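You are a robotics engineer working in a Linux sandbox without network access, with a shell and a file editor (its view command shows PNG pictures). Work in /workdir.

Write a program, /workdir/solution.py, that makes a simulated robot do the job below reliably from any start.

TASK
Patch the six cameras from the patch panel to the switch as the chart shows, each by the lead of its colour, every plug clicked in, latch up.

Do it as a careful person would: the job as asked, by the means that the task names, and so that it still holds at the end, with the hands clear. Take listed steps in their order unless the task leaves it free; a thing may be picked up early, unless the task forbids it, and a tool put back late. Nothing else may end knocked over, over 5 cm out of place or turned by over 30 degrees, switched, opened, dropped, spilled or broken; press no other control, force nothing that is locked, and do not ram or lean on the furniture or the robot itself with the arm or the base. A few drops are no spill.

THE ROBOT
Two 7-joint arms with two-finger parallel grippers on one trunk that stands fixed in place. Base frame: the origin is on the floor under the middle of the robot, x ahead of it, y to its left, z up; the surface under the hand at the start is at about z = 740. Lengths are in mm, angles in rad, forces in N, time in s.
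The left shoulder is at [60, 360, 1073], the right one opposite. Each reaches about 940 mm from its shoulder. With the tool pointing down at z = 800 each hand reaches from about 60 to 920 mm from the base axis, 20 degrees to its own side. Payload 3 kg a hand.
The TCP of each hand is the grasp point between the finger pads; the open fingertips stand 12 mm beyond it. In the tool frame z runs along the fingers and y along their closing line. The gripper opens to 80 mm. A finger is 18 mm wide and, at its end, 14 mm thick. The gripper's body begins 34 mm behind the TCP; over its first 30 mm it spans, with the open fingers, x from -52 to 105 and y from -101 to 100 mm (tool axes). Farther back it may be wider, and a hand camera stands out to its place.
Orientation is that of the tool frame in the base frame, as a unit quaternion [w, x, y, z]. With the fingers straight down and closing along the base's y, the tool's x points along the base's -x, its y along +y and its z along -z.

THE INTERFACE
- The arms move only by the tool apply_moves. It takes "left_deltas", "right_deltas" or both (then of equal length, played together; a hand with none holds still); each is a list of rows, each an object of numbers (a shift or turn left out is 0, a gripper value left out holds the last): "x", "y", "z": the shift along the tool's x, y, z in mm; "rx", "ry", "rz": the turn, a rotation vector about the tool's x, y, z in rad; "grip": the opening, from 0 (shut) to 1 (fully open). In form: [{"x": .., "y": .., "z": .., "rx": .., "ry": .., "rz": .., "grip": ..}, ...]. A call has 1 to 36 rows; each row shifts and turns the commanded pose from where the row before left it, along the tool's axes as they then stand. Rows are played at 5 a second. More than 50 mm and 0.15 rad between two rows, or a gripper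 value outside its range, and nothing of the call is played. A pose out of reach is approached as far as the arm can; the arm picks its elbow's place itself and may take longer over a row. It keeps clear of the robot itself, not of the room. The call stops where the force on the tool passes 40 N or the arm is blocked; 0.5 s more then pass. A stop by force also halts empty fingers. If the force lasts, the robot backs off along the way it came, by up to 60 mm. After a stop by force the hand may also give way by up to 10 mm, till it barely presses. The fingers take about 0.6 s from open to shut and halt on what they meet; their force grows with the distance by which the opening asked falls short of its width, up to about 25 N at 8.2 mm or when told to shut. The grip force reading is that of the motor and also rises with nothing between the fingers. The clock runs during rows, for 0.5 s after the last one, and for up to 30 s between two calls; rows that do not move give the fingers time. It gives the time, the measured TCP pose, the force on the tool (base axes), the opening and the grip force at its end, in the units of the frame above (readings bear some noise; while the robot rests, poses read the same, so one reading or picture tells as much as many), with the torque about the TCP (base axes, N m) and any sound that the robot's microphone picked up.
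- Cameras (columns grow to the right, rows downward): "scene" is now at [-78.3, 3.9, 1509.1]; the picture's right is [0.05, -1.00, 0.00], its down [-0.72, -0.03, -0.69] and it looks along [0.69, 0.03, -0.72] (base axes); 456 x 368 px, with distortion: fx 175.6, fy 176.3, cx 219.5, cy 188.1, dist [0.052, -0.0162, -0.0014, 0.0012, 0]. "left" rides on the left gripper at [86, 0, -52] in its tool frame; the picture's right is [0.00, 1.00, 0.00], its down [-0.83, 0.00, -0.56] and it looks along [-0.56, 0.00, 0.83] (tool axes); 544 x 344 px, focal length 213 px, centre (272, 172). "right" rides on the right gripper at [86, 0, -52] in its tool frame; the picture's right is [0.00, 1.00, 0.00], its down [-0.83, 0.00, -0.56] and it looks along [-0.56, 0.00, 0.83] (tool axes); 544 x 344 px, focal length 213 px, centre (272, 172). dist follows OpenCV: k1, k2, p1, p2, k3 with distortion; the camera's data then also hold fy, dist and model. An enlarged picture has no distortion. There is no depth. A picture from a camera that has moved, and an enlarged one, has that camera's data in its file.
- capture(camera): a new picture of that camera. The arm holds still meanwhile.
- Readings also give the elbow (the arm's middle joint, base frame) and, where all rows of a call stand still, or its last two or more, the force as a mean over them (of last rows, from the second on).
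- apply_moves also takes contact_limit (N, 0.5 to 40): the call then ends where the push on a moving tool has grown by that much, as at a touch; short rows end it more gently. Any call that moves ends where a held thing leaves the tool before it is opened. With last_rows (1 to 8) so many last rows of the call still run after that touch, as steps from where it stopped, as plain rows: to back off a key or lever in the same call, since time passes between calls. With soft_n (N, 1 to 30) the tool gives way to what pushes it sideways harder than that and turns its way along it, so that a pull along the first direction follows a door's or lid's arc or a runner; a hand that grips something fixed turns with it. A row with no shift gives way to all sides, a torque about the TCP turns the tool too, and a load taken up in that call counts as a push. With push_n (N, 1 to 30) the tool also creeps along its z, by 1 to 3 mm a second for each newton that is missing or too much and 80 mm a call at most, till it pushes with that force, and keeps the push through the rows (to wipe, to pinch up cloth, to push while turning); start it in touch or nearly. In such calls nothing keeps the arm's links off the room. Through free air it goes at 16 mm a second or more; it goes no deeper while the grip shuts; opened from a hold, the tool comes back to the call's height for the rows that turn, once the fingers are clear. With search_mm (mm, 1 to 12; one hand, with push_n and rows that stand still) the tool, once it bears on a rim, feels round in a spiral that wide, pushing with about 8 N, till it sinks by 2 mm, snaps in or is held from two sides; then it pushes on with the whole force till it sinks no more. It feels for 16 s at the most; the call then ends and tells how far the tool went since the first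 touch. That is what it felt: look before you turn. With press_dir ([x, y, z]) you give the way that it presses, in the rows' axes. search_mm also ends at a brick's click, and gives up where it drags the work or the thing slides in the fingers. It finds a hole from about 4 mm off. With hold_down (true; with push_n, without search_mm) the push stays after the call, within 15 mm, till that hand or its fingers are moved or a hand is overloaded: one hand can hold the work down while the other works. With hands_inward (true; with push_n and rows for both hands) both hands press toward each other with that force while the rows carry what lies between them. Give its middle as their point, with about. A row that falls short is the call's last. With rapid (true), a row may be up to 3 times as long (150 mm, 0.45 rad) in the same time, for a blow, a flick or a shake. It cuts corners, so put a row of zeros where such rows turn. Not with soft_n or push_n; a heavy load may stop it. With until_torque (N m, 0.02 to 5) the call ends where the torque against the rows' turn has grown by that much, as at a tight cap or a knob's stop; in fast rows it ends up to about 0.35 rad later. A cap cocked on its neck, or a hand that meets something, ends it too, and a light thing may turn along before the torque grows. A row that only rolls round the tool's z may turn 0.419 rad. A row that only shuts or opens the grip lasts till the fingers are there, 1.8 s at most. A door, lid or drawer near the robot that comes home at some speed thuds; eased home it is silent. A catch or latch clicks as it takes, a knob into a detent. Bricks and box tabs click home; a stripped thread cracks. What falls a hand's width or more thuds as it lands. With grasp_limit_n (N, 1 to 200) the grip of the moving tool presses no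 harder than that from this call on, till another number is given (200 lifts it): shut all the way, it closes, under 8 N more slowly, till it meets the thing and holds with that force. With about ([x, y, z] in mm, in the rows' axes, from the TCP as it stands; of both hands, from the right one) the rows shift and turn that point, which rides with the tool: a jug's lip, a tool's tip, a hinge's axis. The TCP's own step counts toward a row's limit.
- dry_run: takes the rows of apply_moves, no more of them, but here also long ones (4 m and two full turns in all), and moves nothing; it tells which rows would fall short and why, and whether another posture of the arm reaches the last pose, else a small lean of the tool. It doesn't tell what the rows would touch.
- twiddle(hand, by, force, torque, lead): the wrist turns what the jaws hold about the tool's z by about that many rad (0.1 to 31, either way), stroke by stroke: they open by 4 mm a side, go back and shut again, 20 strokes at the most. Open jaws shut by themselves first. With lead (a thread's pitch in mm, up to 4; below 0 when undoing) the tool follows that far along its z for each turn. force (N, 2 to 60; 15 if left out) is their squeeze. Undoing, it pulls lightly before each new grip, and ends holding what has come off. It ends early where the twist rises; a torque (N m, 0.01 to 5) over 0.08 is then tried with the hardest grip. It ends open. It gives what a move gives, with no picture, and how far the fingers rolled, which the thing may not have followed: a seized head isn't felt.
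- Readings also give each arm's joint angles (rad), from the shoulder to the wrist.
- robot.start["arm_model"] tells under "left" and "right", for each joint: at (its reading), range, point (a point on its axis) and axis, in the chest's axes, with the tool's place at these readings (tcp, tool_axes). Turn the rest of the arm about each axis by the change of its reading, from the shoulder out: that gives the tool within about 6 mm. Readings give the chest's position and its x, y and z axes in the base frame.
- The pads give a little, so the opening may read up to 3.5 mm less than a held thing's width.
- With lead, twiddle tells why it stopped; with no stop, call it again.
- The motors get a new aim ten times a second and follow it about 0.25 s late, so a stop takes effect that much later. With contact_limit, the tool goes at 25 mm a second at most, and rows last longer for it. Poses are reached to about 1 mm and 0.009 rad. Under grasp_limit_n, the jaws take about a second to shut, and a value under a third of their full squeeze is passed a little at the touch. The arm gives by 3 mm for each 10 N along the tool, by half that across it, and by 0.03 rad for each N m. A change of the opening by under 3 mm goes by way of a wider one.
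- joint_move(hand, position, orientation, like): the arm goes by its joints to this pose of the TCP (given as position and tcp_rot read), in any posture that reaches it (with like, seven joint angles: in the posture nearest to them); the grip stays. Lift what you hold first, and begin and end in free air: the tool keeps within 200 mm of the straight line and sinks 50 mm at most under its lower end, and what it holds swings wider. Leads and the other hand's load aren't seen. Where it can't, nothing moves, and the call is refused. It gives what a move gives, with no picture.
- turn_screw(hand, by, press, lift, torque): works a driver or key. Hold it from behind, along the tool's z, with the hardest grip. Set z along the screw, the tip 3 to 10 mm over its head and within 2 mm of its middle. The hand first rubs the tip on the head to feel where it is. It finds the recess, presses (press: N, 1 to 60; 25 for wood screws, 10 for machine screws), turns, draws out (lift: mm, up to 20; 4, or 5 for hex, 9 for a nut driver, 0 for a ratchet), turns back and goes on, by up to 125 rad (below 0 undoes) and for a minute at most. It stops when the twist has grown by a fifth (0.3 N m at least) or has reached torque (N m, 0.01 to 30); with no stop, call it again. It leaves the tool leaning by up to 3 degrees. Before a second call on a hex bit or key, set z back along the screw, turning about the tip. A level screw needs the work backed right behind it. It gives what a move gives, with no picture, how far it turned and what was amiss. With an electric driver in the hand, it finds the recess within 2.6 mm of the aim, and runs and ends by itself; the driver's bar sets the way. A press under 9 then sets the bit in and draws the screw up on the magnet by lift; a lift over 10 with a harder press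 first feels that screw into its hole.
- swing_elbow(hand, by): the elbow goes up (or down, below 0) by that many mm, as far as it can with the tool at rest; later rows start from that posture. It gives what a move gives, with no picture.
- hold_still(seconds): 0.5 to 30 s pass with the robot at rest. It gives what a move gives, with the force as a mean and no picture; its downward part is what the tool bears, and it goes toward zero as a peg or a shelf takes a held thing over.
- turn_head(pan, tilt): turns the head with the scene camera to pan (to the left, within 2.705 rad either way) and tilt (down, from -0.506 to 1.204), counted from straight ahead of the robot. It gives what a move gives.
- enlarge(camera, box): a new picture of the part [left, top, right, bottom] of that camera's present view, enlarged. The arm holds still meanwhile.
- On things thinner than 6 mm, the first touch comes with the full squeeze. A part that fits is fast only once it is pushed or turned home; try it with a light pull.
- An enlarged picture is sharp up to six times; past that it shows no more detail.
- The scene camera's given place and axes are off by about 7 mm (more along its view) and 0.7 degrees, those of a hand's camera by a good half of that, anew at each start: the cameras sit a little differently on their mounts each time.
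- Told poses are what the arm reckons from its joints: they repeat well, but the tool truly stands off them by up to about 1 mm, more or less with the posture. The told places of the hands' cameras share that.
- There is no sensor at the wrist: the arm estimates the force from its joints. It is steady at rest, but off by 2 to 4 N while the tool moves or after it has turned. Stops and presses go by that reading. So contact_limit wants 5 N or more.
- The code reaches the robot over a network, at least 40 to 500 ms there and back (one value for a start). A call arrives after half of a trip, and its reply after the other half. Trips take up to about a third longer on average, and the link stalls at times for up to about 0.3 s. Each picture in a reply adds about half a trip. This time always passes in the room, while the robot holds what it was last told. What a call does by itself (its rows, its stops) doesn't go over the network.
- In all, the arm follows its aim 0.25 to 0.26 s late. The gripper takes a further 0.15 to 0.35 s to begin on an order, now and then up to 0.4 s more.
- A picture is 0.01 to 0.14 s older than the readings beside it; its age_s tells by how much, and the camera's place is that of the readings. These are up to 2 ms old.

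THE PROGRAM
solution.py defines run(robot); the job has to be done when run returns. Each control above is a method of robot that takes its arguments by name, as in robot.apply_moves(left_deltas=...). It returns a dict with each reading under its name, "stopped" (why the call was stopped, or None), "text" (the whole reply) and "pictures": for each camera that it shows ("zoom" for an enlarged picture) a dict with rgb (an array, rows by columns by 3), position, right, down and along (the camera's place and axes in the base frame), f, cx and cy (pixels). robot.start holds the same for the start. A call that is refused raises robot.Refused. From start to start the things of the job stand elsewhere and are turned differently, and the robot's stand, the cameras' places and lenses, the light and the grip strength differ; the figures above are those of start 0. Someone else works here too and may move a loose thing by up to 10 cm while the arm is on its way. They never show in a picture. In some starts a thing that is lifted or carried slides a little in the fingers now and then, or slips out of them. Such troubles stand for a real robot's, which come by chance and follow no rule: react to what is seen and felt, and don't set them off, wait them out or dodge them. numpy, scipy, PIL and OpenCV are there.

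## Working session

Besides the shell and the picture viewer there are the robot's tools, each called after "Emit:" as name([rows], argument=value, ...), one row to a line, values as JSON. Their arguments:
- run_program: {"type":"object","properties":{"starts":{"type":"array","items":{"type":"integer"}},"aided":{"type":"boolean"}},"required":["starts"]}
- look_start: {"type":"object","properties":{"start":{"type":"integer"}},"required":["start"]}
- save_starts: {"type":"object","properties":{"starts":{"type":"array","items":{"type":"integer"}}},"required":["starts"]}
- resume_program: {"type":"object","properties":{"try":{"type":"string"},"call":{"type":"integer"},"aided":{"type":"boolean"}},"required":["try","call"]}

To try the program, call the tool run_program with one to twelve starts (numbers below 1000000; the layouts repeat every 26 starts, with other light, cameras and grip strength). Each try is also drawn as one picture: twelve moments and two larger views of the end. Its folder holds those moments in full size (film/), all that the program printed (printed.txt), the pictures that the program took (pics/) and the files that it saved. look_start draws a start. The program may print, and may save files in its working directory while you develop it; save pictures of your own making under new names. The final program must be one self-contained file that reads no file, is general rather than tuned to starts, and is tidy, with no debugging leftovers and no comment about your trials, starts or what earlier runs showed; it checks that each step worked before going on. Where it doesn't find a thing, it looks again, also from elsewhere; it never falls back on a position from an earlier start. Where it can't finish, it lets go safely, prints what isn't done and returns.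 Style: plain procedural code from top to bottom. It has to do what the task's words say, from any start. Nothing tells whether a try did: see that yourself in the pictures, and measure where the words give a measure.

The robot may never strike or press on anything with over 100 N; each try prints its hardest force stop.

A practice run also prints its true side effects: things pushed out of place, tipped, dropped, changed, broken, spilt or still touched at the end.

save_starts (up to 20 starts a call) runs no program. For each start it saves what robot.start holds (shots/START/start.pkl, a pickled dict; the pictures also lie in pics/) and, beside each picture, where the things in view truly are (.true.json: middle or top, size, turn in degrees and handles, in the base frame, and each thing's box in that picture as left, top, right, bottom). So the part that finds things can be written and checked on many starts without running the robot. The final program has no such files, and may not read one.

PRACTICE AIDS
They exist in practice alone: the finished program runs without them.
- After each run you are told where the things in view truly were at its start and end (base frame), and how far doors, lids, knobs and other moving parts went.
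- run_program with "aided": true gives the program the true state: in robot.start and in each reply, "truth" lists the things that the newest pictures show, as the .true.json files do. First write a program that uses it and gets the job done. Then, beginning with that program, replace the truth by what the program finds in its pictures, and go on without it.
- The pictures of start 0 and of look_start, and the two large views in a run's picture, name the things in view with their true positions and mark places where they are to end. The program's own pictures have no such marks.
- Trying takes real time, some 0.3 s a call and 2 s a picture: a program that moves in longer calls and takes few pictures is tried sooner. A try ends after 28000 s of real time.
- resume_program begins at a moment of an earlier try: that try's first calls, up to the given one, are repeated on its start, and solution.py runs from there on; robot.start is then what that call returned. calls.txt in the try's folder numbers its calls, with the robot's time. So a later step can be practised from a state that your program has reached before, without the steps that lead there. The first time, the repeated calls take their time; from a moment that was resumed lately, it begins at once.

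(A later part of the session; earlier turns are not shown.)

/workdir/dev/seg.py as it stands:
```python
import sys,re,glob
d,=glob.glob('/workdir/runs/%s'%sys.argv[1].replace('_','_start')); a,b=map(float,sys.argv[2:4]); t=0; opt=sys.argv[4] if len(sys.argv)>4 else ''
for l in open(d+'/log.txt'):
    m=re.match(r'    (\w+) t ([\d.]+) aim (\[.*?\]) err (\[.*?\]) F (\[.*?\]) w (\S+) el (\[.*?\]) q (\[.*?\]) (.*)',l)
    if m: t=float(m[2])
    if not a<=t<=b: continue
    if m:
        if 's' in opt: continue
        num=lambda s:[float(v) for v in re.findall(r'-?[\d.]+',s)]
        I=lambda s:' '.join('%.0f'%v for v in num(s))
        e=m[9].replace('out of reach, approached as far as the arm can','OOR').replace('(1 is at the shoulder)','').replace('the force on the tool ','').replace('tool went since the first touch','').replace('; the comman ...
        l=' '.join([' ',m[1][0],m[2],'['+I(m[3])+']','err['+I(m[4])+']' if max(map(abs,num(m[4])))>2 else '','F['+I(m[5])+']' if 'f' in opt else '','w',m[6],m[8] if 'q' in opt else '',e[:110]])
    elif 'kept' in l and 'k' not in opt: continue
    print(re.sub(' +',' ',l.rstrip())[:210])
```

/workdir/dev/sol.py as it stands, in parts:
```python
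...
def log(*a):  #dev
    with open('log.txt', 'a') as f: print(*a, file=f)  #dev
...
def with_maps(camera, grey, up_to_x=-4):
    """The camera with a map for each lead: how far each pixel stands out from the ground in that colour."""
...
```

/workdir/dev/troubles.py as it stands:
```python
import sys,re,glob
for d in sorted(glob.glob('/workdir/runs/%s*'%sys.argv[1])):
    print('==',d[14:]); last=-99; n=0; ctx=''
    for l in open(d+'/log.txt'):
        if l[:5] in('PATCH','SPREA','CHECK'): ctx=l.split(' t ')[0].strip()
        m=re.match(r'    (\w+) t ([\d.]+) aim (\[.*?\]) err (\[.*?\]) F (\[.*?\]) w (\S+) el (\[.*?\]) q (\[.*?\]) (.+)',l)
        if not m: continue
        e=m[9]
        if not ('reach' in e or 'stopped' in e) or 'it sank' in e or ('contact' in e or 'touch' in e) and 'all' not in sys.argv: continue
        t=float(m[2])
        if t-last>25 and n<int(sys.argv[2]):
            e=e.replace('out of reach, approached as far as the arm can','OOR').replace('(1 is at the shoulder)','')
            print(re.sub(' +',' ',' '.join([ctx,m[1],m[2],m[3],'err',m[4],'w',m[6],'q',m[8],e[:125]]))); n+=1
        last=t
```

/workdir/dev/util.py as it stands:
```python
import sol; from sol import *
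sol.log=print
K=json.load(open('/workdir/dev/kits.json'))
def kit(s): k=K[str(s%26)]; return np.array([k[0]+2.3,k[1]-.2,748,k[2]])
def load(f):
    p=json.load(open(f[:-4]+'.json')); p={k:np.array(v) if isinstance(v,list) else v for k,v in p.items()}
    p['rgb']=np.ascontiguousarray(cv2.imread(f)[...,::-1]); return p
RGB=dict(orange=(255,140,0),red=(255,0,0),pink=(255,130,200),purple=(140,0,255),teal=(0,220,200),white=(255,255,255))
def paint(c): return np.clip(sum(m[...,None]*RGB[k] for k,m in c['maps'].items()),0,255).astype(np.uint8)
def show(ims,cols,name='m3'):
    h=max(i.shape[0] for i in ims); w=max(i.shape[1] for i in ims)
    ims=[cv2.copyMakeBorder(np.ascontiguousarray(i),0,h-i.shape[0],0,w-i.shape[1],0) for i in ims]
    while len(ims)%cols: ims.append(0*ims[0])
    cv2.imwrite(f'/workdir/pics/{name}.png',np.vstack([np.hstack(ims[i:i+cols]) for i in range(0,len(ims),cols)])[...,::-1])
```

```bash
cd /workdir/dev; python3 seg.py 016_3 535 600 fk | head -50; echo; python3 seg.py 016_9 560 625 fk | head -50; echo;  python3 seg.py 016_5 505 690 fk | head -80
```

```text
 l 537.5 [-294 125 100 -138 8] F[0 -1 -1] w 22.4
 l 539.1 [-294 125 28 -138 8] F[1 0 -2] w 22.4
 l 541.2 [-294 125 6 -138 8] F[-0 -1 1] w 22.4
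 l 542.5 [-294 125 6 -138 8] F[0 -1 0] w 12.4
 l 548.6 [-41 108 100 -0 8] F[4 -1 -3] w 12.4
 l 550.7 [-41 108 47 -0 8] F[4 -0 -2] w 12.4
 l 552.2 [-32 108 47 0 8] F[-1 0 -1] w 12.4
 l 557.7 [-32 108 47 -0 8] err[20 -0 1 0 -0] F[-2 1 -3] w 12.4 ['the left : [12.3, -0.3, 0.7]', 'stopped in row 1 (left hand): it sank and bears again, or is held from two s
 l 560.1 [-17 108 48 0 8] err[3 0 0 -0 -0] F[2 -1 -0] w 12.4 ["stopped in row 8 (left hand): changed by as much as was asked| now lies on the row's line, as far along as t
 FELT left yaw 0 click False off [ 3.4 -0.3 0.9 0.4 -0.4] pulled 1.9 w 12.4
 l 561.2 [-12 108 48 0 8] F[-3 1 3] w 12.4
 l 562.6 [-12 108 48 0 8] F[-3 1 2] w 14.6 ['heard: snap']
 l 564.0 [-12 108 66 0 8] err[-0 0 -18 -0 0] F[-1 2 -1] w 14.6 ["stopped in row 3 (left hand): changed by as much as was asked| now lies on the row's line, as far along as t
 l 571.2 [-12 108 48 0 8] F[-5 5 0] w 17.4
 l 573.5 [-12 108 100 0 7] err[-2 -0 -14 1 -2] F[2 -2 -20] w 17.2
PATCH white [11] t 573.5
 kept k032_state
 l 576.0 [-14 108 100 2 6] F[3 -1 -22] w 17.2
 l 579.8 [-250 0 300 -90 -22] err[-5 7 8 -1 1] F[-4 1 3] w 70.2
 l 583.1 [-200 400 250 0 -0] F[-1 -1 1] w 70.2
 l 586.8 [-250 0 300 -90 -22] F[-3 1 4] w 70.2
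 kept k033_survey
 seen white 0.74 [ -71 83 -170] 0.59 [-47 216 -10] 0.52 [-27 137 80] 0.50 [-371 129 10]
 l 591.2 [-200 400 250 -0 -0] F[-1 -1 1] w 70.2
 hold None jack 11
 l 594.1 [-51 51 125 10 0] F[-1 3 -1] w 70.2
 l 595.9 [-63 120 125 10 0] err[-2 -6 1 0 0] F[-1 -11 1] w 68.8
 l 598.3 [-200 400 250 -0 -0] err[2 5 0 -0 -0] F[0 -0 -0] w 70.2

 l 561.9 [-294 126 7 -138 8] F[-0 -0 0] w 21.8
 l 563.2 [-294 126 6 -138 8] F[0 -0 0] w 12.5
 l 569.5 [-41 108 100 -0 8] F[-4 2 0] w 12.5
 l 571.6 [-41 108 46 0 8] F[-4 2 0] w 12.5
 l 573.2 [-32 108 46 0 8] F[1 -1 0] w 12.5
 l 580.0 [-32 108 46 -0 8] err[20 0 2 -0 -0] F[-3 -1 -1] w 12.5 ['the left : [12.8, -0.1, 2.0]', 'stopped in row 1 (left hand): it sank and bears again, or is held from two s
 l 582.8 [-17 108 48 -0 8] err[3 0 -0 0 0] F[2 1 1] w 12.5 ["stopped in row 9 (left hand): changed by as much as was asked| now lies on the row's line, as far along as t
 FELT left yaw 0 click False off [ 2.7 0.2 2.3 -0.1 -0.4] pulled 2.0 w 12.5
 l 584.2 [-12 108 48 -0 8] F[-2 1 2] w 12.5
 l 585.7 [-12 108 48 -0 7] F[-2 1 1] w 14.7 ['heard: snap']
 l 587.2 [-13 108 66 -0 7] err[-0 -0 -18 -0 -0] F[-1 -0 1] w 14.7 ["stopped in row 3 (left hand): changed by as much as was asked| now lies on the row's line, as far along as t
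 l 594.3 [-13 108 48 -0 7] F[-4 2 0] w 17.3
 l 596.5 [-13 108 100 -0 7] err[-1 1 -13 1 -1] F[5 -5 -22] w 17.0
PATCH white [11] t 596.5
 kept k032_state
 l 598.5 [-14 109 100 0 6] F[4 -2 -21] w 17.0
 l 602.3 [-250 0 300 -90 -22] err[-4 5 7 -1 1] F[6 -2 -3] w 69.4
 l 605.7 [-200 400 250 0 -0] F[1 -1 1] w 69.8
 l 609.5 [-250 0 300 -90 -22] F[3 -1 0] w 69.8
 kept k033_survey
 seen white 0.54 [ -32 -20 -120] 0.53 [-344 76 -150] 0.45 [-66 209 150]
 l 614.1 [-200 400 250 -0 0] F[1 -1 0] w 69.8
 hold None jack 11
 r 617.3 [5 -25 125 60 -0] F[-1 0 -1] w 69.8
 r 619.3 [-56 10 125 60 -0] err[1 -3 3 1 0] F[3 -4 4] w 69.4
 kept k034_inspect_white
 inspected white [ 13. 32.7 25.9 -99.8 0. 0. ] fit 0.00 guess [ -32.9 -20.4 -120. ] TRUE err [ 20.6 137.1 -103. ] dyaw -81.6 tilt -78 h 45
PATCH white [11] t 619.3
 kept k035_state
 r 624.3 [-200 -400 250 0 0] err[-2 1 0 -0 0] F[1 -2 -2] w 69.8

 l 505.6 [-259 107 125 -140 -0] F[1 4 0] w 70.0
 kept k031_inspect_white
 inspected white [-291.7 125.4 -3. -138.5 -3. 0. ] fit 0.65 guess [-292.8 124.5 -140. ] TRUE err [-0.2 0.5 -0.7] dyaw -0.0 tilt -6 h 15
 crowding 0.00
 l 509.0 [-291 126 100 -138 8] F[-2 2 -2] w 21.8
 l 510.4 [-291 126 28 -138 8] F[1 2 -0] w 21.8
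 l 512.4 [-291 126 6 -138 8] F[-1 -0 -0] w 21.8
 l 513.5 [-291 126 6 -138 8] F[-0 -0 1] w 12.6
 l 519.5 [-42 108 100 0 8] F[-1 -2 -1] w 12.6
 l 521.5 [-42 108 47 -0 8] F[-3 -2 0] w 12.6
 l 522.9 [-32 108 47 0 8] F[2 1 -2] w 12.6
 l 529.5 [-32 108 47 0 8] err[17 -0 2 -0 -1] F[-0 0 -2] w 12.6 ['the left : [12.5, -0.4, 1.5]', 'stopped in row 1 (left hand): it sank and bears again, or is held from two s
 l 531.7 [-20 108 48 -0 7] err[3 0 -0 -0 -0] F[2 -1 1] w 12.6 ["stopped in row 8 (left hand): changed by as much as was asked| now lies on the row's line, as far along as t
 FELT left yaw 0 click False off [ 0.3 -0.3 1.5 -0.1 -0.7] pulled 2.0 w 12.6
 l 532.9 [-15 108 48 -0 7] F[-3 0 2] w 12.6
 l 534.2 [-16 108 48 -0 7] F[-2 1 2] w 14.3 ['heard: snap']
 l 535.6 [-16 108 66 -0 7] err[1 -0 -11 -0 0] F[0 -2 1] w 15.6 ["stopped in row 4 (left hand): changed by as much as was asked| now lies on the row's line, as far along as t
 l 541.1 [-14 108 56 -0 7] err[0 19 0 0 0] F[-8 30 5] w 64.9
 l 541.9 [-14 126 56 0 7] F[-8 30 5] w 64.9
 l 543.1 [-14 126 100 0 7] err[-2 -19 -4 -0 0] F[-2 -3 -2] w 70.4
PATCH white [11] t 543.1
 kept k032_state
 l 546.7 [-250 -0 300 -90 -22] F[-0 2 0] w 70.4
 kept k033_survey
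 seen white 0.63 [-338 139 -140] 0.41 [-37 108 0] 0.41 [-120 183 -90] 0.39 [-80 120 -40]
 l 551.6 [-200 400 250 0 -0] F[1 -1 0] w 70.4
 hold ('right', 180, 8) jack 11
 r 555.2 [-304 122 125 40 0] F[-0 -2 -3] w 70.0
 r 556.8 [-349 176 125 40 0] F[-0 -0 -2] w 70.0
 kept k034_inspect_white
 inspected white [-338.1 139. -3.4 -138.5 -3. 0. ] fit 0.66 guess [-338.2 139.6 -140. ] TRUE err [-0.1 -1.3 -0.7] dyaw 0.9 tilt -4 h 13
 crowding 0.00
 r 560.1 [-337 140 100 42 -8] F[0 -1 -2] w 21.8
 r 561.5 [-337 140 28 42 -8] F[0 -2 -1] w 21.8
 r 563.5 [-337 140 6 42 -8] F[-0 1 0] w 21.8
 r 564.6 [-337 140 6 42 -8] F[-1 2 0] w 12.6
 r 570.6 [-41 -136 100 180 -8] F[-0 3 1] w 12.6
 r 572.6 [-41 -136 47 180 -8] F[-0 1 2] w 12.6
 r 574.0 [-32 -136 47 180 -8] F[0 2 -2] w 12.6
 r 591.6 [-32 -136 47 180 -8] err[6 -0 -3 0 0] F[-7 1 2] w 12.6 ['the right : [0.3, -0.1, -3.1]']
 r 594.0 [-30 -136 44 180 -8] err[2 -1 -0 0 -0] F[0 -1 -1] w 12.6
 FELT right yaw 180 click False off [-10.6 -0. -3.2 0.1 0.3] pulled 2.6 w 12.6
 r 595.4 [-41 -137 44 180 -8] F[2 1 1] w 12.6
 r 596.8 [-32 -136 47 180 -8] F[-1 -0 -1] w 12.6
 r 614.4 [-32 -136 47 180 -8] err[6 -3 4 0 -0] F[-8 3 1] w 12.6 ['the right : [0.1, -3.0, 5.1]']
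 r 616.8 [-30 -139 52 180 -8] err[3 -2 0 -1 -0] F[1 -0 -1] w 12.6
 FELT right yaw 180 click False off [-10.3 -2.6 4.5 0.4 -0.1] pulled 1.7 w 12.6
 r 618.3 [-41 -140 52 180 -8] F[0 1 0] w 12.6
 r 619.7 [-32 -136 50 180 -8] F[-0 -1 -2] w 12.6
 r 637.3 [-32 -136 50 180 -8] err[7 -4 0 -0 1] F[-8 -6 -6] w 12.6 ['the right : [0.4, -4.6, 0.2]']
 r 639.7 [-30 -141 50 180 -7] err[2 3 5 0 -1] F[0 1 2] w 12.6
 FELT right yaw 180 click False off [-9.6 -4.7 3. -0.4 0.7] pulled 2.7 w 12.6
 r 641.3 [-41 -138 55 180 -8] F[-1 -1 -0] w 12.6
 r 642.9 [-32 -136 44 180 -8] F[0 0 -0] w 12.6
 r 660.7 [-32 -136 44 180 -8] err[8 2 5 0 0] F[-5 2 -0] w 12.6 ['the right : [0.4, 2.1, 4.1]']
 r 663.1 [-30 -134 49 180 -8] err[2 -3 -0 0 -0] F[1 1 -1] w 12.6
 FELT right yaw 180 click False off [-9.6 2.4 1.3 0.1 0.2] pulled 3.0 w 12.6
 r 664.7 [-41 -136 49 180 -8] F[-2 0 -0] w 12.6
 FAILED to plug in; width 12.6
 r 669.9 [-337 140 100 42 -8] F[-1 -3 -3] w 12.6
 r 674.2 [-337 140 8 42 -8] F[0 1 2] w 12.6
 r 675.4 [-337 140 8 41 -8] F[-0 2 1] w 25.5
 r 676.8 [-336 140 25 41 -8] F[0 -2 -0] w 25.5
 r 678.2 [-336 140 25 41 -8] F[0 -1 -0] w 70.0
 r 679.6 [-336 140 100 41 -8] F[1 -2 -1] w 70.0
 r 682.6 [-44 -171 125 -0 12] F[-0 -2 -0] w 70.0
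 r 684.2 [-44 -101 125 -0 12] F[0 -3 -1] w 70.0
 in jack white 11 [ 2. -1. 1.] -0.44
 kept k035_jack_white_11
PATCH white [11] t 684.2
 kept k036_state
 r 687.6 [-200 -400 250 0 0] F[0 -1 -1] w 70.0
```

```bash
cd /workdir/dev; cat > felt.py <<'E'
import sys,re,glob
num=lambda s:[float(v) for v in re.findall(r'-?[\d.]+',s)]
for d in sorted(glob.glob('/workdir/runs/%s'%sys.argv[1])):
    print('==',d[14:]); L=open(d+'/log.txt').read().split('\n'); n=0
    for i,l in enumerate(L):
        if l.startswith('  hold'): hold=l[7:]
        if l.startswith('PATCH'): col=l.split()[1]
        if l.startswith('  inspected'): rise=num(l.split('[')[1])[4]; tilt=re.findall(r'tilt (\S+)',l)
        if l.startswith('  FELT'):
            n+=1
            if n>int(sys.argv[2]): break
            ms=[re.match(r'    (\w+) t ([\d.]+) aim (\[.*?\]) err (\[.*?\]) F (\[.*?\]) w (\S+) el (\[.*?\]) q (\[.*?\]) ?(.*)',x) for x in L[i-3:i+6]]
            print(col,re.sub("[(),']",'',hold),'rise %.0f'%rise,*tilt,re.sub(' +',' ',l.split('click')[1]),'dt %.0f'%(float(ms[1][2])-float(ms[0][2])),'snap@',[k-3 for k,m in enumerate(ms) if m and 'snap' in m[9]],'stop@',[k-3 for k,m in enumerate(ms) if m and k>3 and 'stopped' in m[9]],[m[6] for m in ms[5:7] if m])
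E
python3 felt.py '016_start0' 20; python3 felt.py '016_start1*' 20
```

```text
== 016_start0
pink left 0 8 jack 4 rise 0 0  True off [2.5 0.4 0. 0.3 0.1] pulled 0.0 w 12.6 dt 4 snap@ [-2] stop@ [] ['15.5', '15.5']
pink right 180 8 jack 8 rise -2 0  True off [ 0.5 0. -0. 0.1 -0. ] pulled 0.0 w 12.6 dt 4 snap@ [-2] stop@ [] ['15.5', '15.5']
red right 0 8 jack 6 rise 0 0  True off [-2.7 0.8 1.2 0.1 -0.5] pulled 0.0 w 12.6 dt 7 snap@ [-2] stop@ [] ['15.5', '15.5']
red left -180 8 jack 2 rise -9 -7  True off [ 0.1 0.4 -0.2 -0.2 0.3] pulled 0.0 w 12.6 dt 4 snap@ [-2] stop@ [] ['15.5', '15.5']
white left 0 8 jack 3 rise -3 -6  False off [ 3. 0.8 1.8 0.1 -0.5] pulled 2.0 w 12.6 dt 7 snap@ [2] stop@ [] ['14.4', '15.5']
white right 180 8 jack 11 rise -3 -4  True off [ 1.2 -0.3 0.2 0.1 -0.5] pulled 0.1 w 12.6 dt 6 snap@ [-2] stop@ [] ['15.5', '15.5']
orange right 0 8 jack 7 rise -5 -6  False off [-2. 0.5 3.1 -0.1 0.1] pulled 1.8 w 12.6 dt 7 snap@ [2] stop@ [] ['14.1', '15.5']
orange left -180 8 jack 0 rise -6 -4  True off [ 1.4 0.5 -0.1 -0.2 -0.1] pulled -0.0 w 12.6 dt 16 snap@ [-2] stop@ [] ['15.5', '15.5']
teal right 0 15 jack 12 rise 2  True off [-1.3 1.4 0.8 0.1 -0.6] pulled 0.0 w 12.6 dt 7 snap@ [-2] stop@ [] ['15.2', '15.5']
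teal left -180 8 jack 5 rise -6  True off [ 0.3 0.1 -0.4 -0.3 -0.1] pulled 0.0 w 12.6 dt 4 snap@ [-2] stop@ [] ['15.2', '15.5']
purple left 0 15 jack 1 rise -1 -1  True off [1.7 0.5 0.3 0. 0.2] pulled 0.0 w 12.6 dt 5 snap@ [-2] stop@ [] ['14.1', '15.5']
purple right 180 8 jack 9 rise -5 -1  True off [ 0.3 -0.2 0.1 0.2 0.1] pulled 0.0 w 12.6 dt 4 snap@ [-2] stop@ [] ['15.2', '15.5']
purple right 180 8 jack 9 rise -5 -1  False off [-3.2 1.1 -1.8 -0.1 -0.2] pulled 2.0 w 3.7 dt 18 snap@ [] stop@ [] ['13.7', '70.3']
== 016_start1
pink left 0 8 jack 4 rise 1 0  True off [ 2.3 -0. 1.1 0.2 -0.8] pulled 0.0 w 12.7 dt 7 snap@ [-2] stop@ [] ['15.7', '15.7']
pink right 180 8 jack 8 rise -2 0  False off [-9.1 -2.9 -1.8 0.6 0.3] pulled 4.8 w 12.7 dt 10 snap@ [3] stop@ [3, 4] ['12.7', '12.7']
pink right 180 8 jack 8 rise -2 0  True off [ 3.7 0.5 -0.4 0.1 1.1] pulled 0.0 w 12.7 dt 4 snap@ [-2] stop@ [] ['15.7', '15.7']
red right 0 8 jack 6 rise 1 0  False off [-1.7 -0.7 1.6 0.2 -0.4] pulled 4.9 w 12.4 dt 7 snap@ [] stop@ [3] ['12.4', '12.4']
red right 0 8 jack 6 rise 1 0  False off [ 0.8 -0.6 2.6 0.6 -1.6] pulled 4.8 w 12.4 dt 7 snap@ [4] stop@ [3, 4] ['12.4', '12.4']
red right 0 8 jack 6 rise 1 0  False off [ 4.4 -0. 4.3 -0.5 -4.1] pulled 0.7 w 12.4 dt 7 snap@ [-1] stop@ [] ['16.4', '16.4']
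red left -180 8 jack 2 rise -8 -7  True off [ 2.4 0.1 -0.3 -0.1 0.5] pulled 0.0 w 12.7 dt 4 snap@ [-2] stop@ [] ['15.7', '15.7']
white left 0 8 jack 3 rise -2 -6  False off [ 4.1 0.2 1. -0. -0.8] pulled 1.8 w 12.7 dt 7 snap@ [2] stop@ [] ['14.2', '15.7']
white right 180 8 jack 11 rise -3 -4  True off [2.6 0.7 0.3 0.2 0.2] pulled 0.0 w 12.7 dt 7 snap@ [-2] stop@ [] ['15.7', '15.7']
orange right 0 8 jack 7 rise -4 -6  False off [ 0.4 0.4 2. -0.8 -0.3] pulled 1.9 w 12.7 dt 7 snap@ [2] stop@ [3] ['14.2', '15.8']
orange left -180 8 jack 0 rise -7 -4  True off [ 2.3 0.3 -0.3 -0.1 0.1] pulled 0.0 w 12.7 dt 4 snap@ [-2] stop@ [] ['15.7', '15.7']
teal right 0 8 jack 12 rise 2  True off [-0.9 0. -0.7 -0.3 0.1] pulled 0.1 w 12.7 dt 4 snap@ [-2] stop@ [] ['15.2', '15.7']
teal left -180 8 jack 5 rise -5  False off [-12.8 -2.7 -0.2 0.5 0.2] pulled 4.5 w 12.5 dt 9 snap@ [] stop@ [3] ['12.5', '12.5']
teal left -180 8 jack 5 rise -5  False off [-8.2 -0.3 -8.7 0.6 0.2] pulled 5.3 w 12.5 dt 12 snap@ [] stop@ [] ['12.5', '12.5']
teal left -180 8 jack 5 rise -5  False off [-10.3 0.3 -6.1 -0. 0.6] pulled 2.2 w 12.5 dt 18 snap@ [] stop@ [4] ['12.5', '12.5']
teal left -180 8 jack 5 rise -5  False off [-7.3 1.3 -8.5 -0.6 0.5] pulled 0.1 w 12.5 dt 18 snap@ [] stop@ [4] ['12.5']
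teal left -180 8 jack 5 rise 1  False off [-9. 0.8 -1.9 -0.6 0.4] pulled 4.4 w 12.7 dt 7 snap@ [] stop@ [3, 4] ['12.7', '12.7']
teal left -180 8 jack 5 rise 1  False off [ 3.6 -0.4 -1.8 0.6 1.9] pulled 0.9 w 12.7 dt 10 snap@ [2] stop@ [] ['15.5', '15.7']
purple left 0 15 jack 1 rise 1 -1  True off [ 2.3 0.2 0.4 0.2 -1. ] pulled 0.0 w 12.7 dt 4 snap@ [-2] stop@ [] ['14.2', '15.7']
purple right 180 8 jack 9 rise -2 -1  True off [ 2.2 0.6 0.3 0.3 -0. ] pulled 0.0 w 12.7 dt 4 snap@ [-2] stop@ [] ['15.2', '15.7']
== 016_start130
pink left 0 8 jack 4 rise 2 -1  True off [-0.8 -0.6 0.3 -0.2 -0.2] pulled -0.1 w 12.5 dt 4 snap@ [-2] stop@ [] ['15.8', '15.8']
pink right 180 8 jack 8 rise -2 0  True off [-0.7 -0.2 -0.5 0.2 -0.1] pulled 0.0 w 12.5 dt 4 snap@ [-2] stop@ [] ['15.5', '15.5']
red right 0 8 jack 6 rise 0 0  True off [ 1.2 -0. -0.2 0.1 -0.8] pulled 0.0 w 12.5 dt 6 snap@ [-2] stop@ [] ['15.5', '15.5']
red left -180 8 jack 2 rise -9 -7  True off [ 0.1 -0.3 -0. -0. 0.7] pulled 0.0 w 12.5 dt 5 snap@ [-2] stop@ [] ['15.5', '15.5']
white left 0 8 jack 3 rise -4 -6  False off [ 0.4 -0.3 1.9 -0. -0.5] pulled 2.0 w 12.5 dt 7 snap@ [2] stop@ [] ['14.2', '15.5']
white right 180 8 jack 11 rise -2 -4  True off [-0. -0.1 -0.5 -0.2 0.2] pulled 0.0 w 12.5 dt 7 snap@ [-2] stop@ [] ['15.5', '15.5']
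orange right 0 8 jack 7 rise -4 -6  False off [ 2.9 0.1 1.3 -0. -0.4] pulled 1.8 w 12.5 dt 7 snap@ [2] stop@ [] ['14.2', '15.5']
orange left -180 8 jack 0 rise -7 -4  True off [ 0.8 -0.2 -0.8 -0.1 0.5] pulled 0.0 w 12.5 dt 6 snap@ [-2] stop@ [] ['15.8', '15.8']
teal right 0 15 jack 12 rise 0  True off [ 0.2 0.1 -0.3 -0.3 0.1] pulled 0.0 w 12.5 dt 4 snap@ [-2] stop@ [] ['15.2', '15.5']
teal left -180 8 jack 5 rise -1  True off [-0.3 -0.2 -0.3 -0. -0. ] pulled 0.0 w 12.5 dt 4 snap@ [-2] stop@ [] ['15.2', '15.5']
purple left 0 15 jack 1 rise 0 -1  True off [-1.8 -0.5 1. 0. -0.9] pulled 0.1 w 12.5 dt 7 snap@ [-2] stop@ [] ['14.2', '15.5']
purple right 180 8 jack 9 rise -4 0  False off [ 5.5 0.2 3.4 -0.1 1.9] pulled 4.8 w 12.2 dt 7 snap@ [] stop@ [3] ['12.2', '12.2']
purple right 180 8 jack 9 rise -4 0  False off [ 1.1 -0.2 -0.8 0.2 0.7] pulled 5.4 w 12.2 dt 12 snap@ [] stop@ [3] ['12.2', '12.2']
purple right 180 8 jack 9 rise -4 0  False off [ 5.6 -0.6 2.6 -0. 1.2] pulled 4.9 w 12.2 dt 8 snap@ [] stop@ [4] ['12.2', '12.2']
purple right 180 8 jack 9 rise -4 0  False off [-3.6 -8.8 -5.8 0.3 0.1] pulled -0.0 w 12.2 dt 18 snap@ [] stop@ [4] ['12.2']
purple right 180 8 jack 9 rise -4 0  True off [-0.3 -0.2 0. -0. 0.5] pulled 0.0 w 12.5 dt 5 snap@ [-2] stop@ [] ['15.2', '15.5']
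purple right 180 8 jack 9 rise -4 0  False off [-2.9 -0.1 -1.6 -0.2 0. ] pulled 2.0 w 3.6 dt 18 snap@ [] stop@ [] ['13.9', '69.6']
```

```bash
cd /workdir/dev; grep '^PATCH\|^CHECK' ../runs/016_start1/log.txt | tr '\n' ';'; echo; sed -i 's/e\[:110\]/e.replace("changed by as much as was asked| now lies on the row","CONTACT").replace("stopped in row","stop")[:90]/' seg.py;  python3 seg.py 016_1 345 450 f | head -70
```

```text
PATCH pink [4, 8] t 337.8;PATCH pink [8] t 378.5;PATCH red [2, 6] t 437.3;PATCH red [2] t 506.2;PATCH white [3, 11] t 549.3;PATCH white [11] t 592.4;PATCH orange [0, 7] t 639.4;PATCH orange [0] t 682.8;PATCH orange [0] t 717.3;PATCH teal [5, 12] t 764.8;PATCH teal [5] t 809.6;PATCH teal [5] t 940.0;PATCH purple [1, 9] t 1005.5;PATCH purple [9] t 1044.7;CHECK t 1088.7;
 l 346.7 [-134 77 125 -120 0] F[0 1 5] w 0.0
 inspected pink [-171.7 84.3 5.8 -126.2 1. 0. ] fit 0.82 guess [-172. 81.8 -120. ] TRUE err [ 1.2 -0.4 0.4] dyaw -1.0 tilt 0 h 10
 crowding 0.00
 l 349.5 [-171 85 100 -126 8] F[0 1 5] w 22.0
 l 351.0 [-171 85 36 -126 8] F[1 1 6] w 22.0
 l 353.1 [-171 85 14 -126 8] F[-1 1 1] w 22.0
 l 354.3 [-171 85 14 -126 8] F[-0 1 0] w 12.7
 l 360.1 [-42 80 100 0 8] F[-1 -1 -4] w 12.8
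 l 362.1 [-41 80 46 0 8] F[-1 -1 -4] w 12.8
 l 363.6 [-32 80 46 0 8] F[1 0 -1] w 12.8
 l 370.4 [-32 80 47 -0 8] err[19 -0 1 0 -1] F[-1 1 -0] w 12.7 ['the left : [12.0, -0.1, 1.2]', 'heard: snap', 'stop 1 (left hand): it sank and bears aga
 l 372.1 [-18 80 48 0 7] err[5 0 0 0 0] F[-0 0 -0] w 12.7 ["stop 5 (left hand): CONTACT's line, as far along as the tool got"]
 FELT left yaw 0 click True off [ 2.3 -0. 1.1 0.2 -0.8] pulled 0.0 w 12.7
 l 373.0 [-13 80 48 0 7] F[-0 -0 -0] w 12.7
 l 374.4 [-13 80 48 0 7] F[-0 -0 -0] w 15.7
 l 375.8 [-13 80 66 0 7] F[-1 -1 0] w 15.7
 l 377.3 [-13 80 66 0 7] F[-1 -1 1] w 69.5
 l 378.5 [-13 80 100 0 7] F[0 -1 0] w 69.5
PATCH pink [8] t 378.5
 l 382.2 [-250 -0 300 -90 -22] F[0 -0 4] w 69.5
 seen pink 0.75 [-219 89 -110] 0.45 [-58 237 70] 0.45 [-124 243 30] 0.43 [-99 172 90]
 l 386.4 [-200 400 250 0 0] F[-0 -2 -0] w 69.5
 hold ('right', 180, 8) jack 8
 r 391.1 [-181 91 125 70 0] F[-0 0 -1] w 69.8
 r 392.9 [-247 115 125 70 0] F[2 -1 -1] w 69.8
 inspected pink [-219.1 89.2 5. -109.3 -2. 0. ] fit 0.76 guess [-219.4 89.2 -110. ] TRUE err [ 3.3 -0.4 -0.7] dyaw 0.1 tilt 0 h 10
 crowding 0.00
 r 396.1 [-219 90 100 71 -8] F[2 0 -2] w 21.7
 r 397.6 [-219 90 36 71 -8] F[3 -0 0] w 21.7
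 r 399.7 [-219 90 14 71 -8] F[-1 0 0] w 21.7
 r 400.9 [-219 90 14 71 -8] F[-1 0 -1] w 12.7
 r 406.2 [-41 -52 100 180 -8] F[1 1 -4] w 12.7
 r 408.3 [-41 -52 47 180 -8] F[1 0 -2] w 12.7
 r 409.7 [-32 -52 47 180 -8] F[-1 -0 -2] w 12.7
 r 419.5 [-32 -52 47 180 -8] err[8 -3 -2 0 0] F[-1 -0 -3] w 12.7 ['the right : [-0.4, -3.4, -0.6]', 'stop 1 (right hand): it sank and bears again, or is he
 r 421.9 [-29 -55 46 181 -8] F[1 -0 -0] w 12.7
 FELT right yaw 180 click False off [-9.1 -2.9 -1.8 0.6 0.3] pulled 4.8 w 12.7
 r 423.4 [-41 -54 46 180 -8] F[1 -1 -0] w 12.7
 r 424.9 [-32 -52 47 180 -8] F[-2 2 1] w 12.7
 r 428.9 [-32 -52 47 180 -8] err[21 1 -0 -0 1] F[-3 1 0] w 12.7 ['the right : [12.1, -0.3, 1.2]', 'heard: snap', 'stop 1 (right hand): it sank and bears a
 r 430.5 [-16 -52 47 180 -7] err[5 0 0 0 0] F[0 0 0] w 12.7 ["stop 5 (right hand): CONTACT's line, as far along as the tool got"]
 FELT right yaw 180 click True off [ 3.7 0.5 -0.4 0.1 1.1] pulled 0.0 w 12.7
 r 431.3 [-11 -52 47 180 -7] F[1 0 -0] w 12.7
 r 432.7 [-11 -52 47 180 -7] F[1 1 -1] w 15.7
 r 434.2 [-11 -52 65 180 -7] F[1 -0 0] w 15.7
 r 436.0 [-11 -52 65 180 -7] F[1 -0 -0] w 69.8
 r 437.3 [-11 -52 100 180 -7] F[1 2 0] w 69.8
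PATCH red [2, 6] t 437.3
 r 441.0 [-250 0 300 90 -22] F[-0 -1 4] w 69.8
 seen red 0.71 [-175 -87 130] 0.68 [-219 -93 130] 0.40 [-120 -245 -60] 0.40 [-148 -128 -60]
 hold ('right', 0, 8) jack 6
 r 444.6 [-139 -76 125 130 -0] F[-0 0 3] w 69.8
 r 446.4 [-192 -121 125 130 -0] F[1 -0 1] w 69.8
 inspected red [-174.7 -87.3 5.4 127.8 1. 0. ] fit 0.72 guess [-175. -87.2 130. ] TRUE err [-1.6 2.5 -0.1] dyaw -0.9 tilt 0 h 10
 crowding 0.00
 r 449.6 [-174 -88 100 128 8] F[-1 -1 3] w 21.9
```

```bash
cd /workdir/dev; sed -i 's/\.replace("stopped in row","stop")\[:90\]/.replace("stopped in row","stop").replace("s line, as far along as the tool got","").replace(" (left hand)","").replace(" (right hand)","").replace(" and bears again, or is held from two sides","")[:70]/' seg.py; python3 seg.py 016_1 452 505 f | head -70;  python3 seg.py 016_1 820 1005 f | head -70; python3 seg.py 016_130 1000 1060 f | grep -A14 'jack 9' | head -20
```

```text
 r 453.1 [-174 -88 14 128 8] F[2 -1 0] w 21.9
 r 454.4 [-174 -88 14 128 8] F[2 -1 0] w 12.7
 r 460.2 [-41 4 100 -0 8] F[-5 0 3] w 12.4
 r 462.3 [-41 4 47 -0 8] F[-4 -0 4] w 12.4
 r 463.8 [-32 4 47 0 8] F[-1 -0 0] w 12.4
 r 471.1 [-32 4 47 0 8] err[15 -1 2 0 -0] F[-1 0 -0] w 12.4 ['the right : [7.4, -1.0, 2.9]', 'stop 1: it sank| is now the measured
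 r 473.5 [-22 3 48 0 8] F[3 0 0] w 12.4
 FELT right yaw 0 click False off [-1.7 -0.7 1.6 0.2 -0.4] pulled 4.9 w 12.4
 r 475.6 [-41 3 48 0 8] F[-1 -1 0] w 12.4
 r 477.1 [-32 4 47 0 8] F[-1 2 -0] w 12.4
 r 484.0 [-32 4 47 -0 8] err[18 -1 3 1 -2] F[-3 2 -0] w 12.4 ['the right : [10.6, -1.0, 3.0]', 'stop 1: it sank| is now the measure
 r 486.5 [-20 3 49 1 6] F[2 -1 1] w 12.4
 FELT right yaw 0 click False off [ 0.8 -0.6 2.6 0.6 -1.6] pulled 4.8 w 12.4
 r 488.7 [-41 3 49 -0 8] F[-0 1 0] w 12.4
 r 490.2 [-32 4 50 0 8] F[-1 -0 -1] w 12.4
 r 497.2 [-33 4 50 0 8] err[22 -0 1 -0 -4] F[-3 0 -2] w 12.4 ['the right : [6.0, 0.0, 2.0]', 'stop 1: it sank| is now the measured
 r 499.2 [-16 4 51 -0 4] err[4 -0 1 -0 -0] F[3 -0 0] w 12.4 ['heard: snap', "stop 7: CONTACT'"]
 FELT right yaw 0 click False off [ 4.4 -0. 4.3 -0.5 -4.1] pulled 0.7 w 12.4
 r 500.2 [-11 4 51 -0 4] F[-0 -1 3] w 12.4
 r 502.0 [-11 4 51 -0 4] F[1 0 -0] w 16.4
 r 503.5 [-11 4 70 -0 4] F[-0 -1 -1] w 16.4
 r 505.0 [-12 4 69 -0 4] F[0 0 1] w 69.8
 l 821.7 [-424 -210 125 -30 -0] err[-3 1 -0 -0 0] F[0 -2 -5] w 69.5
 l 823.5 [-389 -150 125 -30 -0] F[-0 -1 -4] w 69.5
 inspected teal [-416.7 -172. -3.4 152.2 -5. 0. ] fit 0.72 guess [-419.8 -172.3 150. ]
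 crowding 0.00
 l 827.0 [-416 -173 100 -28 -8] F[1 -1 -4] w 21.6
 l 828.5 [-416 -173 28 -28 -8] F[1 -0 -4] w 21.6
 l 830.6 [-416 -173 6 -28 -8] F[-0 0 0] w 21.6
 l 831.9 [-416 -173 6 -28 -8] F[-1 0 0] w 12.7
 l 838.3 [-41 52 100 -180 -8] F[-2 2 4] w 12.5
 l 840.4 [-41 52 48 -180 -8] F[-2 0 5] w 12.5
 l 841.9 [-32 52 48 -180 -8] F[1 0 -1] w 12.5
 l 851.2 [-32 52 47 -180 -8] err[4 -3 0 1 0] F[-0 0 -1] w 12.7 ['the left : [0.1, -1.8, 0.6]', 'stop 1: it sank| is now the measured
 l 853.7 [-33 49 48 -180 -8] F[-1 0 1] w 12.5
 FELT left yaw -180 click False off [-12.8 -2.7 -0.2 0.5 0.2] pulled 4.5 w 12.5
 l 855.0 [-41 49 48 -180 -8] F[0 -0 -0] w 12.5
 l 856.4 [-32 52 48 -180 -8] F[-1 0 1] w 12.5
 l 868.8 [-32 52 48 -180 -8] err[8 -0 -9 1 0] F[-1 2 0] w 12.5 ['the left : [3.8, -0.2, -8.8]', 'stop 1: it sank| is now the measured
 l 871.3 [-28 52 39 -179 -8] F[1 0 -0] w 12.5
 FELT left yaw -180 click False off [-8.2 -0.3 -8.7 0.6 0.2] pulled 5.3 w 12.5
 l 873.0 [-41 51 39 -180 -8] F[0 -1 0] w 12.5
 l 874.6 [-32 52 51 -180 -8] F[-3 1 -0] w 12.5
 l 892.3 [-32 52 50 -180 -8] err[7 0 -9 -0 1] F[-10 2 -2] w 12.5 ['the left : [2.1, 0.8, -8.6]']
 l 894.9 [-30 52 42 -180 -7] err[3 0 2 -0 -1] F[2 1 0] w 12.5
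 FELT left yaw -180 click False off [-10.3 0.3 -6.1 -0. 0.6] pulled 2.2 w 12.5
 l 896.4 [-41 53 44 -180 -8] err[2 -0 1 0 -0] F[0 -1 -0] w 12.5
 l 897.8 [-32 52 45 -180 -8] F[-1 0 1] w 12.5
 l 915.3 [-32 52 45 -180 -8] err[9 1 -6 -1 0] F[-5 -8 -6] w 12.5 ['the left : [4.8, 1.8, -6.5]']
 l 916.4 [-28 53 39 -181 -8] err[5 -0 0 0 0] F[-2 0 0] w 12.5 ["stop 3: CONTACT'"]
 FELT left yaw -180 click False off [-7.3 1.3 -8.5 -0.6 0.5] pulled 0.1 w 12.5
 l 918.5 [-41 53 39 -180 -8] F[0 -1 -0] w 12.5
 FAILED to plug in; width 12.5
 l 924.4 [-416 -173 100 -28 -8] F[1 -2 -4] w 12.5
 l 929.1 [-416 -173 8 -28 -8] err[-1 -0 3 0 0] F[-0 0 0] w 12.4 ["stop 19: CONTACT'"]
 l 930.2 [-416 -173 11 -28 -8] F[-0 -0 0] w 26.4
 l 931.6 [-416 -173 29 -28 -8] F[1 1 -0] w 26.4
 l 933.6 [-416 -173 29 -28 -8] F[0 1 -0] w 69.8
 l 935.2 [-415 -174 100 -28 -8] F[-1 -1 -0] w 69.8
 l 938.2 [-44 17 125 0 12] F[-2 -0 -2] w 69.8
 l 940.0 [-44 87 125 0 12] F[0 0 -2] w 69.8
 in jack teal 5 [2. 1. 1.] -0.54
PATCH teal [5] t 940.0
 l 942.8 [-200 400 250 -0 0] F[-0 -1 -1] w 69.8
 r 946.4 [-250 -0 300 90 -22] F[4 -1 -4] w 70.4
 seen teal 0.81 [-422 -172 160] 0.49 [-277 -255 -50] 0.44 [-155 -242 -110] 0.44 [-326 -210 140]
 r 950.6 [-200 -400 250 0 0] F[-2 1 0] w 70.4
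 hold ('left', -180, 8) jack 5
 l 954.9 [-421 -210 125 -20 0] F[0 0 -1] w 69.8
 l 956.6 [-397 -144 125 -20 -0] F[-0 0 -1] w 69.8
 inspected teal [-419. -171. -3. 156.3 1. 0. ] fit 0.66 guess [-422.8 -172.3 160. ]
 crowding 0.00
 l 959.8 [-418 -172 100 -24 -8] F[-1 1 -1] w 21.6
 l 961.3 [-418 -172 28 -24 -8] F[-1 0 0] w 21.6
 l 963.4 [-418 -172 6 -24 -8] F[1 1 1] w 21.4
 l 964.6 [-418 -172 6 -24 -8] F[0 0 -0] w 12.8
 l 971.1 [-41 52 100 -180 -8] F[-0 2 3] w 12.8
 l 973.1 [-41 52 47 -180 -8] F[-0 1 3] w 12.8
 l 974.6 [-32 52 47 -180 -8] F[-0 0 0] w 12.8
 l 981.8 [-32 52 47 -180 -8] err[8 1 -2 -1 0] F[-0 0 1] w 12.7 ['the left : [0.2, 1.4, -0.7]', 'stop 1: it sank| is now the measured
 l 984.2 [-29 53 45 -181 -8] F[1 -2 -1] w 12.7
 FELT left yaw -180 click False off [-9. 0.8 -1.9 -0.6 0.4] pulled 4.4 w 12.7
 l 985.9 [-41 53 46 -180 -8] F[-1 -0 0] w 12.7
 l 987.3 [-32 52 47 -180 -8] F[0 -1 -1] w 12.7
 l 996.8 [-33 52 47 -180 -8] err[21 -0 -2 1 2] F[-0 1 -1] w 12.7 ['the left : [12.9, -0.6, -0.8]', 'stop 1: it sank| is now the measure
 l 998.9 [-17 52 45 -180 -6] err[4 0 0 0 0] F[-0 0 -0] w 12.7 ["stop 7: CONTACT'"]
 FELT left yaw -180 click False off [ 3.6 -0.4 -1.8 0.6 1.9] pulled 0.9 w 12.7
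 l 999.8 [-12 52 45 -180 -6] F[-3 0 -0] w 12.7
 l 1001.1 [-12 52 45 -179 -6] F[-1 -0 -1] w 15.5 ['heard: snap']
 l 1002.6 [-12 52 64 -180 -6] F[0 -0 0] w 15.7
 l 1004.3 [-12 52 63 -179 -6] F[-0 -0 1] w 70.0
```

View /workdir/runs/016_start0/film.png

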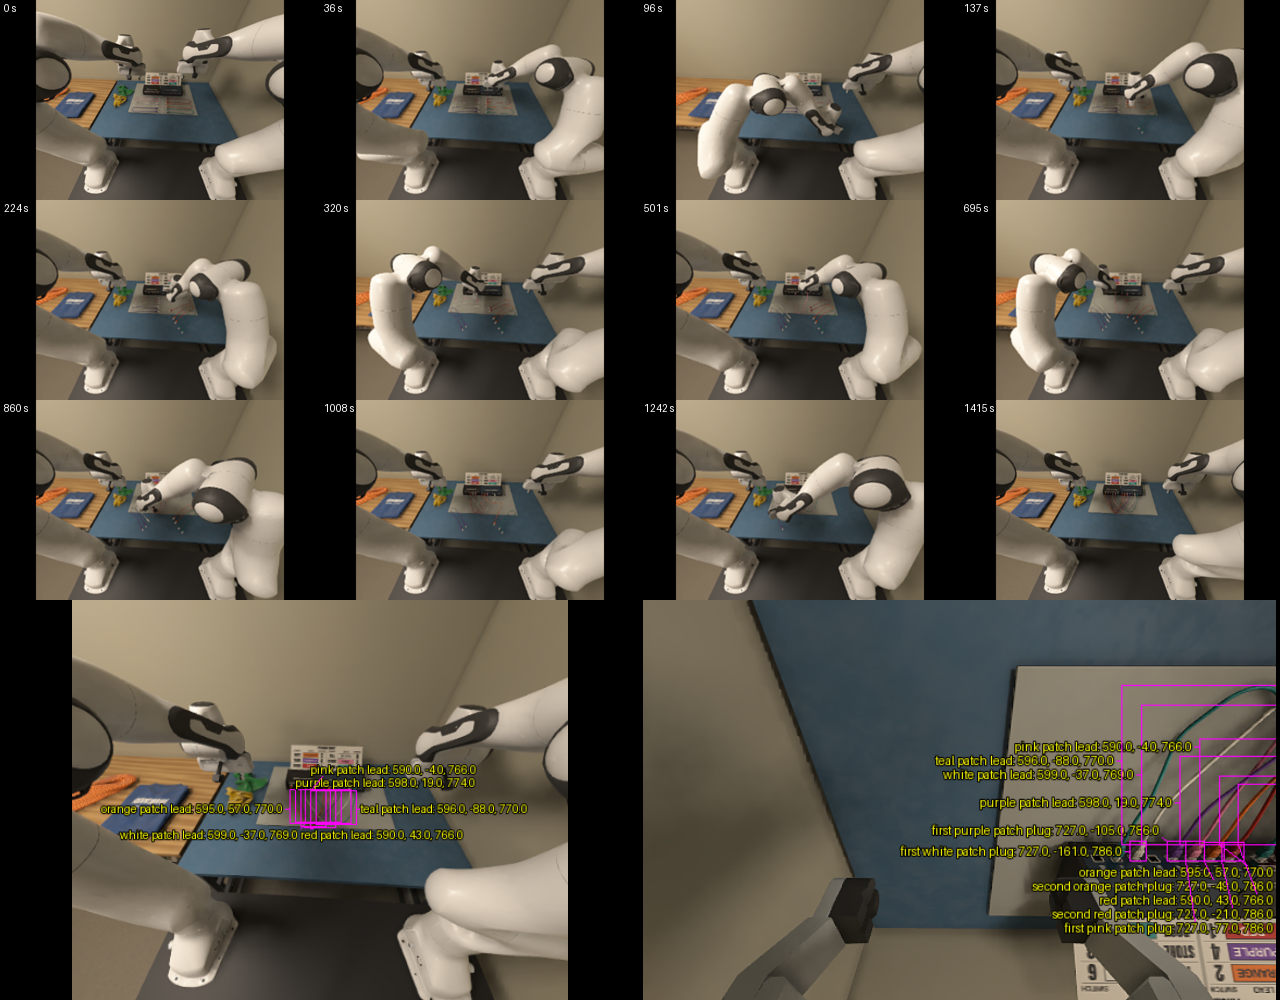

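```bash
cd /workdir/dev; for s in 0 1 130; do sed -n '/^CHECK/,$p' ../runs/016_start$s/log.txt | grep 'in jack' | sed 's/  in jack //; s/  */ /g' | tr '\n' ';'; echo; done; ls ../runs/016_start0 | grep jack | tr '\n' ' '; python3 seg.py 016_1 1088 1192 f | grep -B4 -A3 'stop' | head -30
```

```text
orange 0 [-1. 0. 1.] 0.66;purple 1 [-1. 0. 1.] 0.65;red 2 [0. 0. 1.] 0.64;white 3 [-5. 1. -1.] 0.44;pink 4 [ 2. 0. -1.] 0.66;teal 5 [-1. 0. 1.] 0.64;red 6 [-3. 1. 1.] 0.69;orange 7 [-3. 0. 1.] 0.74;pink 8 [-3. 0. 1.] 0.72;purple 9 [-2. 0. 1.] 0.68;white 11 [-2. 1. -1.] 0.56;teal 12 [-1. 1. 1.] 0.44;
orange 0 [0. 0. 1.] 0.70;purple 1 [0. 0. 1.] 0.66;red 2 [0. 0. 1.] 0.65;white 3 [-5. 0. -1.] 0.47;pink 4 [0. 0. 1.] 0.71;teal 5 [0. 0. 1.] 0.66;red 6 [-1. 0. 1.] 0.71;orange 7 [-1. 0. 1.] 0.74;pink 8 [-1. 0. 1.] 0.67;purple 9 [-1. 0. 1.] 0.67;white 11 [-1. 1. -1.] 0.56;teal 12 [-1. 0. 1.] 0.47;
orange 0 [-1. 0. 1.] 0.68;purple 1 [-1. 0. 1.] 0.67;red 2 [-1. 0. 1.] 0.66;white 3 [-5. 0. -1.] 0.44;pink 4 [-1. 0. 1.] 0.69;teal 5 [-1. 0. 1.] 0.68;red 6 [-1. 0. 1.] 0.71;orange 7 [-2. 0. 1.] 0.74;pink 8 [-1. 0. 1.] 0.67;purple 9 [-2. 0. 1.] 0.67;white 11 [ 0. 1. -1.] 0.56;teal 12 [-1. 0. 1.] 0.46;
k029_jack_red_2.pkl k033_jack_red_2.pkl k037_jack_red_2.pkl k041_jack_red_2.pkl k072_jack_orange_0.pkl k073_jack_purple_1.pkl k074_jack_red_2.pkl k075_jack_white_3.pkl k076_jack_pink_4.pkl k077_jack_teal_5.pkl k078_jack_red_6.pkl k079_jack_orange_7.pkl k080_jack_pink_8.pkl k081_jack_purple_9.pkl k082_jack_white_11.pkl k083_jack_teal_12.pkl 
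```

```bash
cd /workdir/dev; grep '^PATCH\|^CHECK' ../runs/016_start0/log.txt | tr '\n' ';'; echo; python3 seg.py 016_0 465 560 fk | grep -A22 'PATCH red \[2\]' | head -30; python3 seg.py 016_0 465 700 s | grep 'inspected red\|FAILED';  python3 troubles.py 016_start1 30 | grep -v 'as much' | cut -c1-330; python3 troubles.py 016_start0 30 | grep -v 'as much'| cut -c1-330; python3 - <<'E'
from util import *
ims=[]
for k in ('075_jack_white_3','082_jack_white_11','083_jack_teal_12'):
    cams,grey=pickle.load(open('/workdir/runs/016_start0/k%s.pkl'%k,'rb'))
    ims.append(cams[0]['rgb'])
ims.append(paint(with_maps(pickle.load(open('/workdir/runs/016_start0/k075_jack_white_3.pkl','rb'))[0][0],grey,np.inf)))
ims+=[c['rgb'] for c in pickle.load(open('/workdir/runs/016_start0/k028_inspect_red.pkl','rb'))[0]]
show([cv2.resize(i,None,fx=.9,fy=.9) for i in ims],3)
E
```

```text
PATCH pink [4, 8] t 420.6;PATCH pink [8] t 468.0;PATCH red [2, 6] t 520.4;PATCH red [2] t 570.5;PATCH red [2] t 609.9;PATCH red [2] t 652.0;PATCH red [2] t 694.6;PATCH red [2] t 736.4;PATCH white [3, 11] t 792.5;PATCH white [11] t 846.0;PATCH orange [0, 7] t 900.2;PATCH orange [0] t 952.0;PATCH orange [0] t 993.9;PATCH teal [5, 12] t 1064.6;PATCH teal [5] t 1121.5;PATCH purple [1, 9] t 1178.9;PATCH purple [9] t 1227.9;CHECK t 1281.1;
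 inspected red [-173.9 -87.1 5.4 129.2 0. 0. ] fit 0.71 guess [-175. -85.7 130. ] TRUE err [-3.5 0.2 0.3] dyaw -0.3 tilt 0 h 10
 inspected red [-277.2 -62.7 -1.1 142.3 -8.1 -2.9] fit 0.85 guess [-279.2 -63.5 140. ] TRUE err [-0.2 0.4 0.5] dyaw -0.8 tilt -7 h 17
 FAILED to take; width 21.8
 inspected red [-276.9 -63. -2.2 142.3 -8. -2.9] fit 0.85 guess [-279.2 -63.5 140. ] TRUE err [-0.7 0.4 -0.6] dyaw -0.8 tilt -7 h 17
 FAILED to take; width 22.6
 inspected red [-277.1 -63. -2.2 143. -10. 0. ] fit 0.85 guess [-279.2 -63.5 140. ] TRUE err [-0.5 0.6 -0.8] dyaw -0.1 tilt -7 h 17
 FAILED to take; width 22.2
== 016_start1
PATCH orange [0] left 711.6 [-308. -128.2 5.8 -24.7 0.2] err [ 0.3 0.6 -0.6 -0. 0.2] w 19.7 q [ 0.7 0.6 0.1 2.2 -0.1 0.4 0.5] ['stopped in row 1 (left hand): the force on the tool passed its limit at 40 N (the readings are from after the stop); the co
== 016_start130
== 016_start0
```

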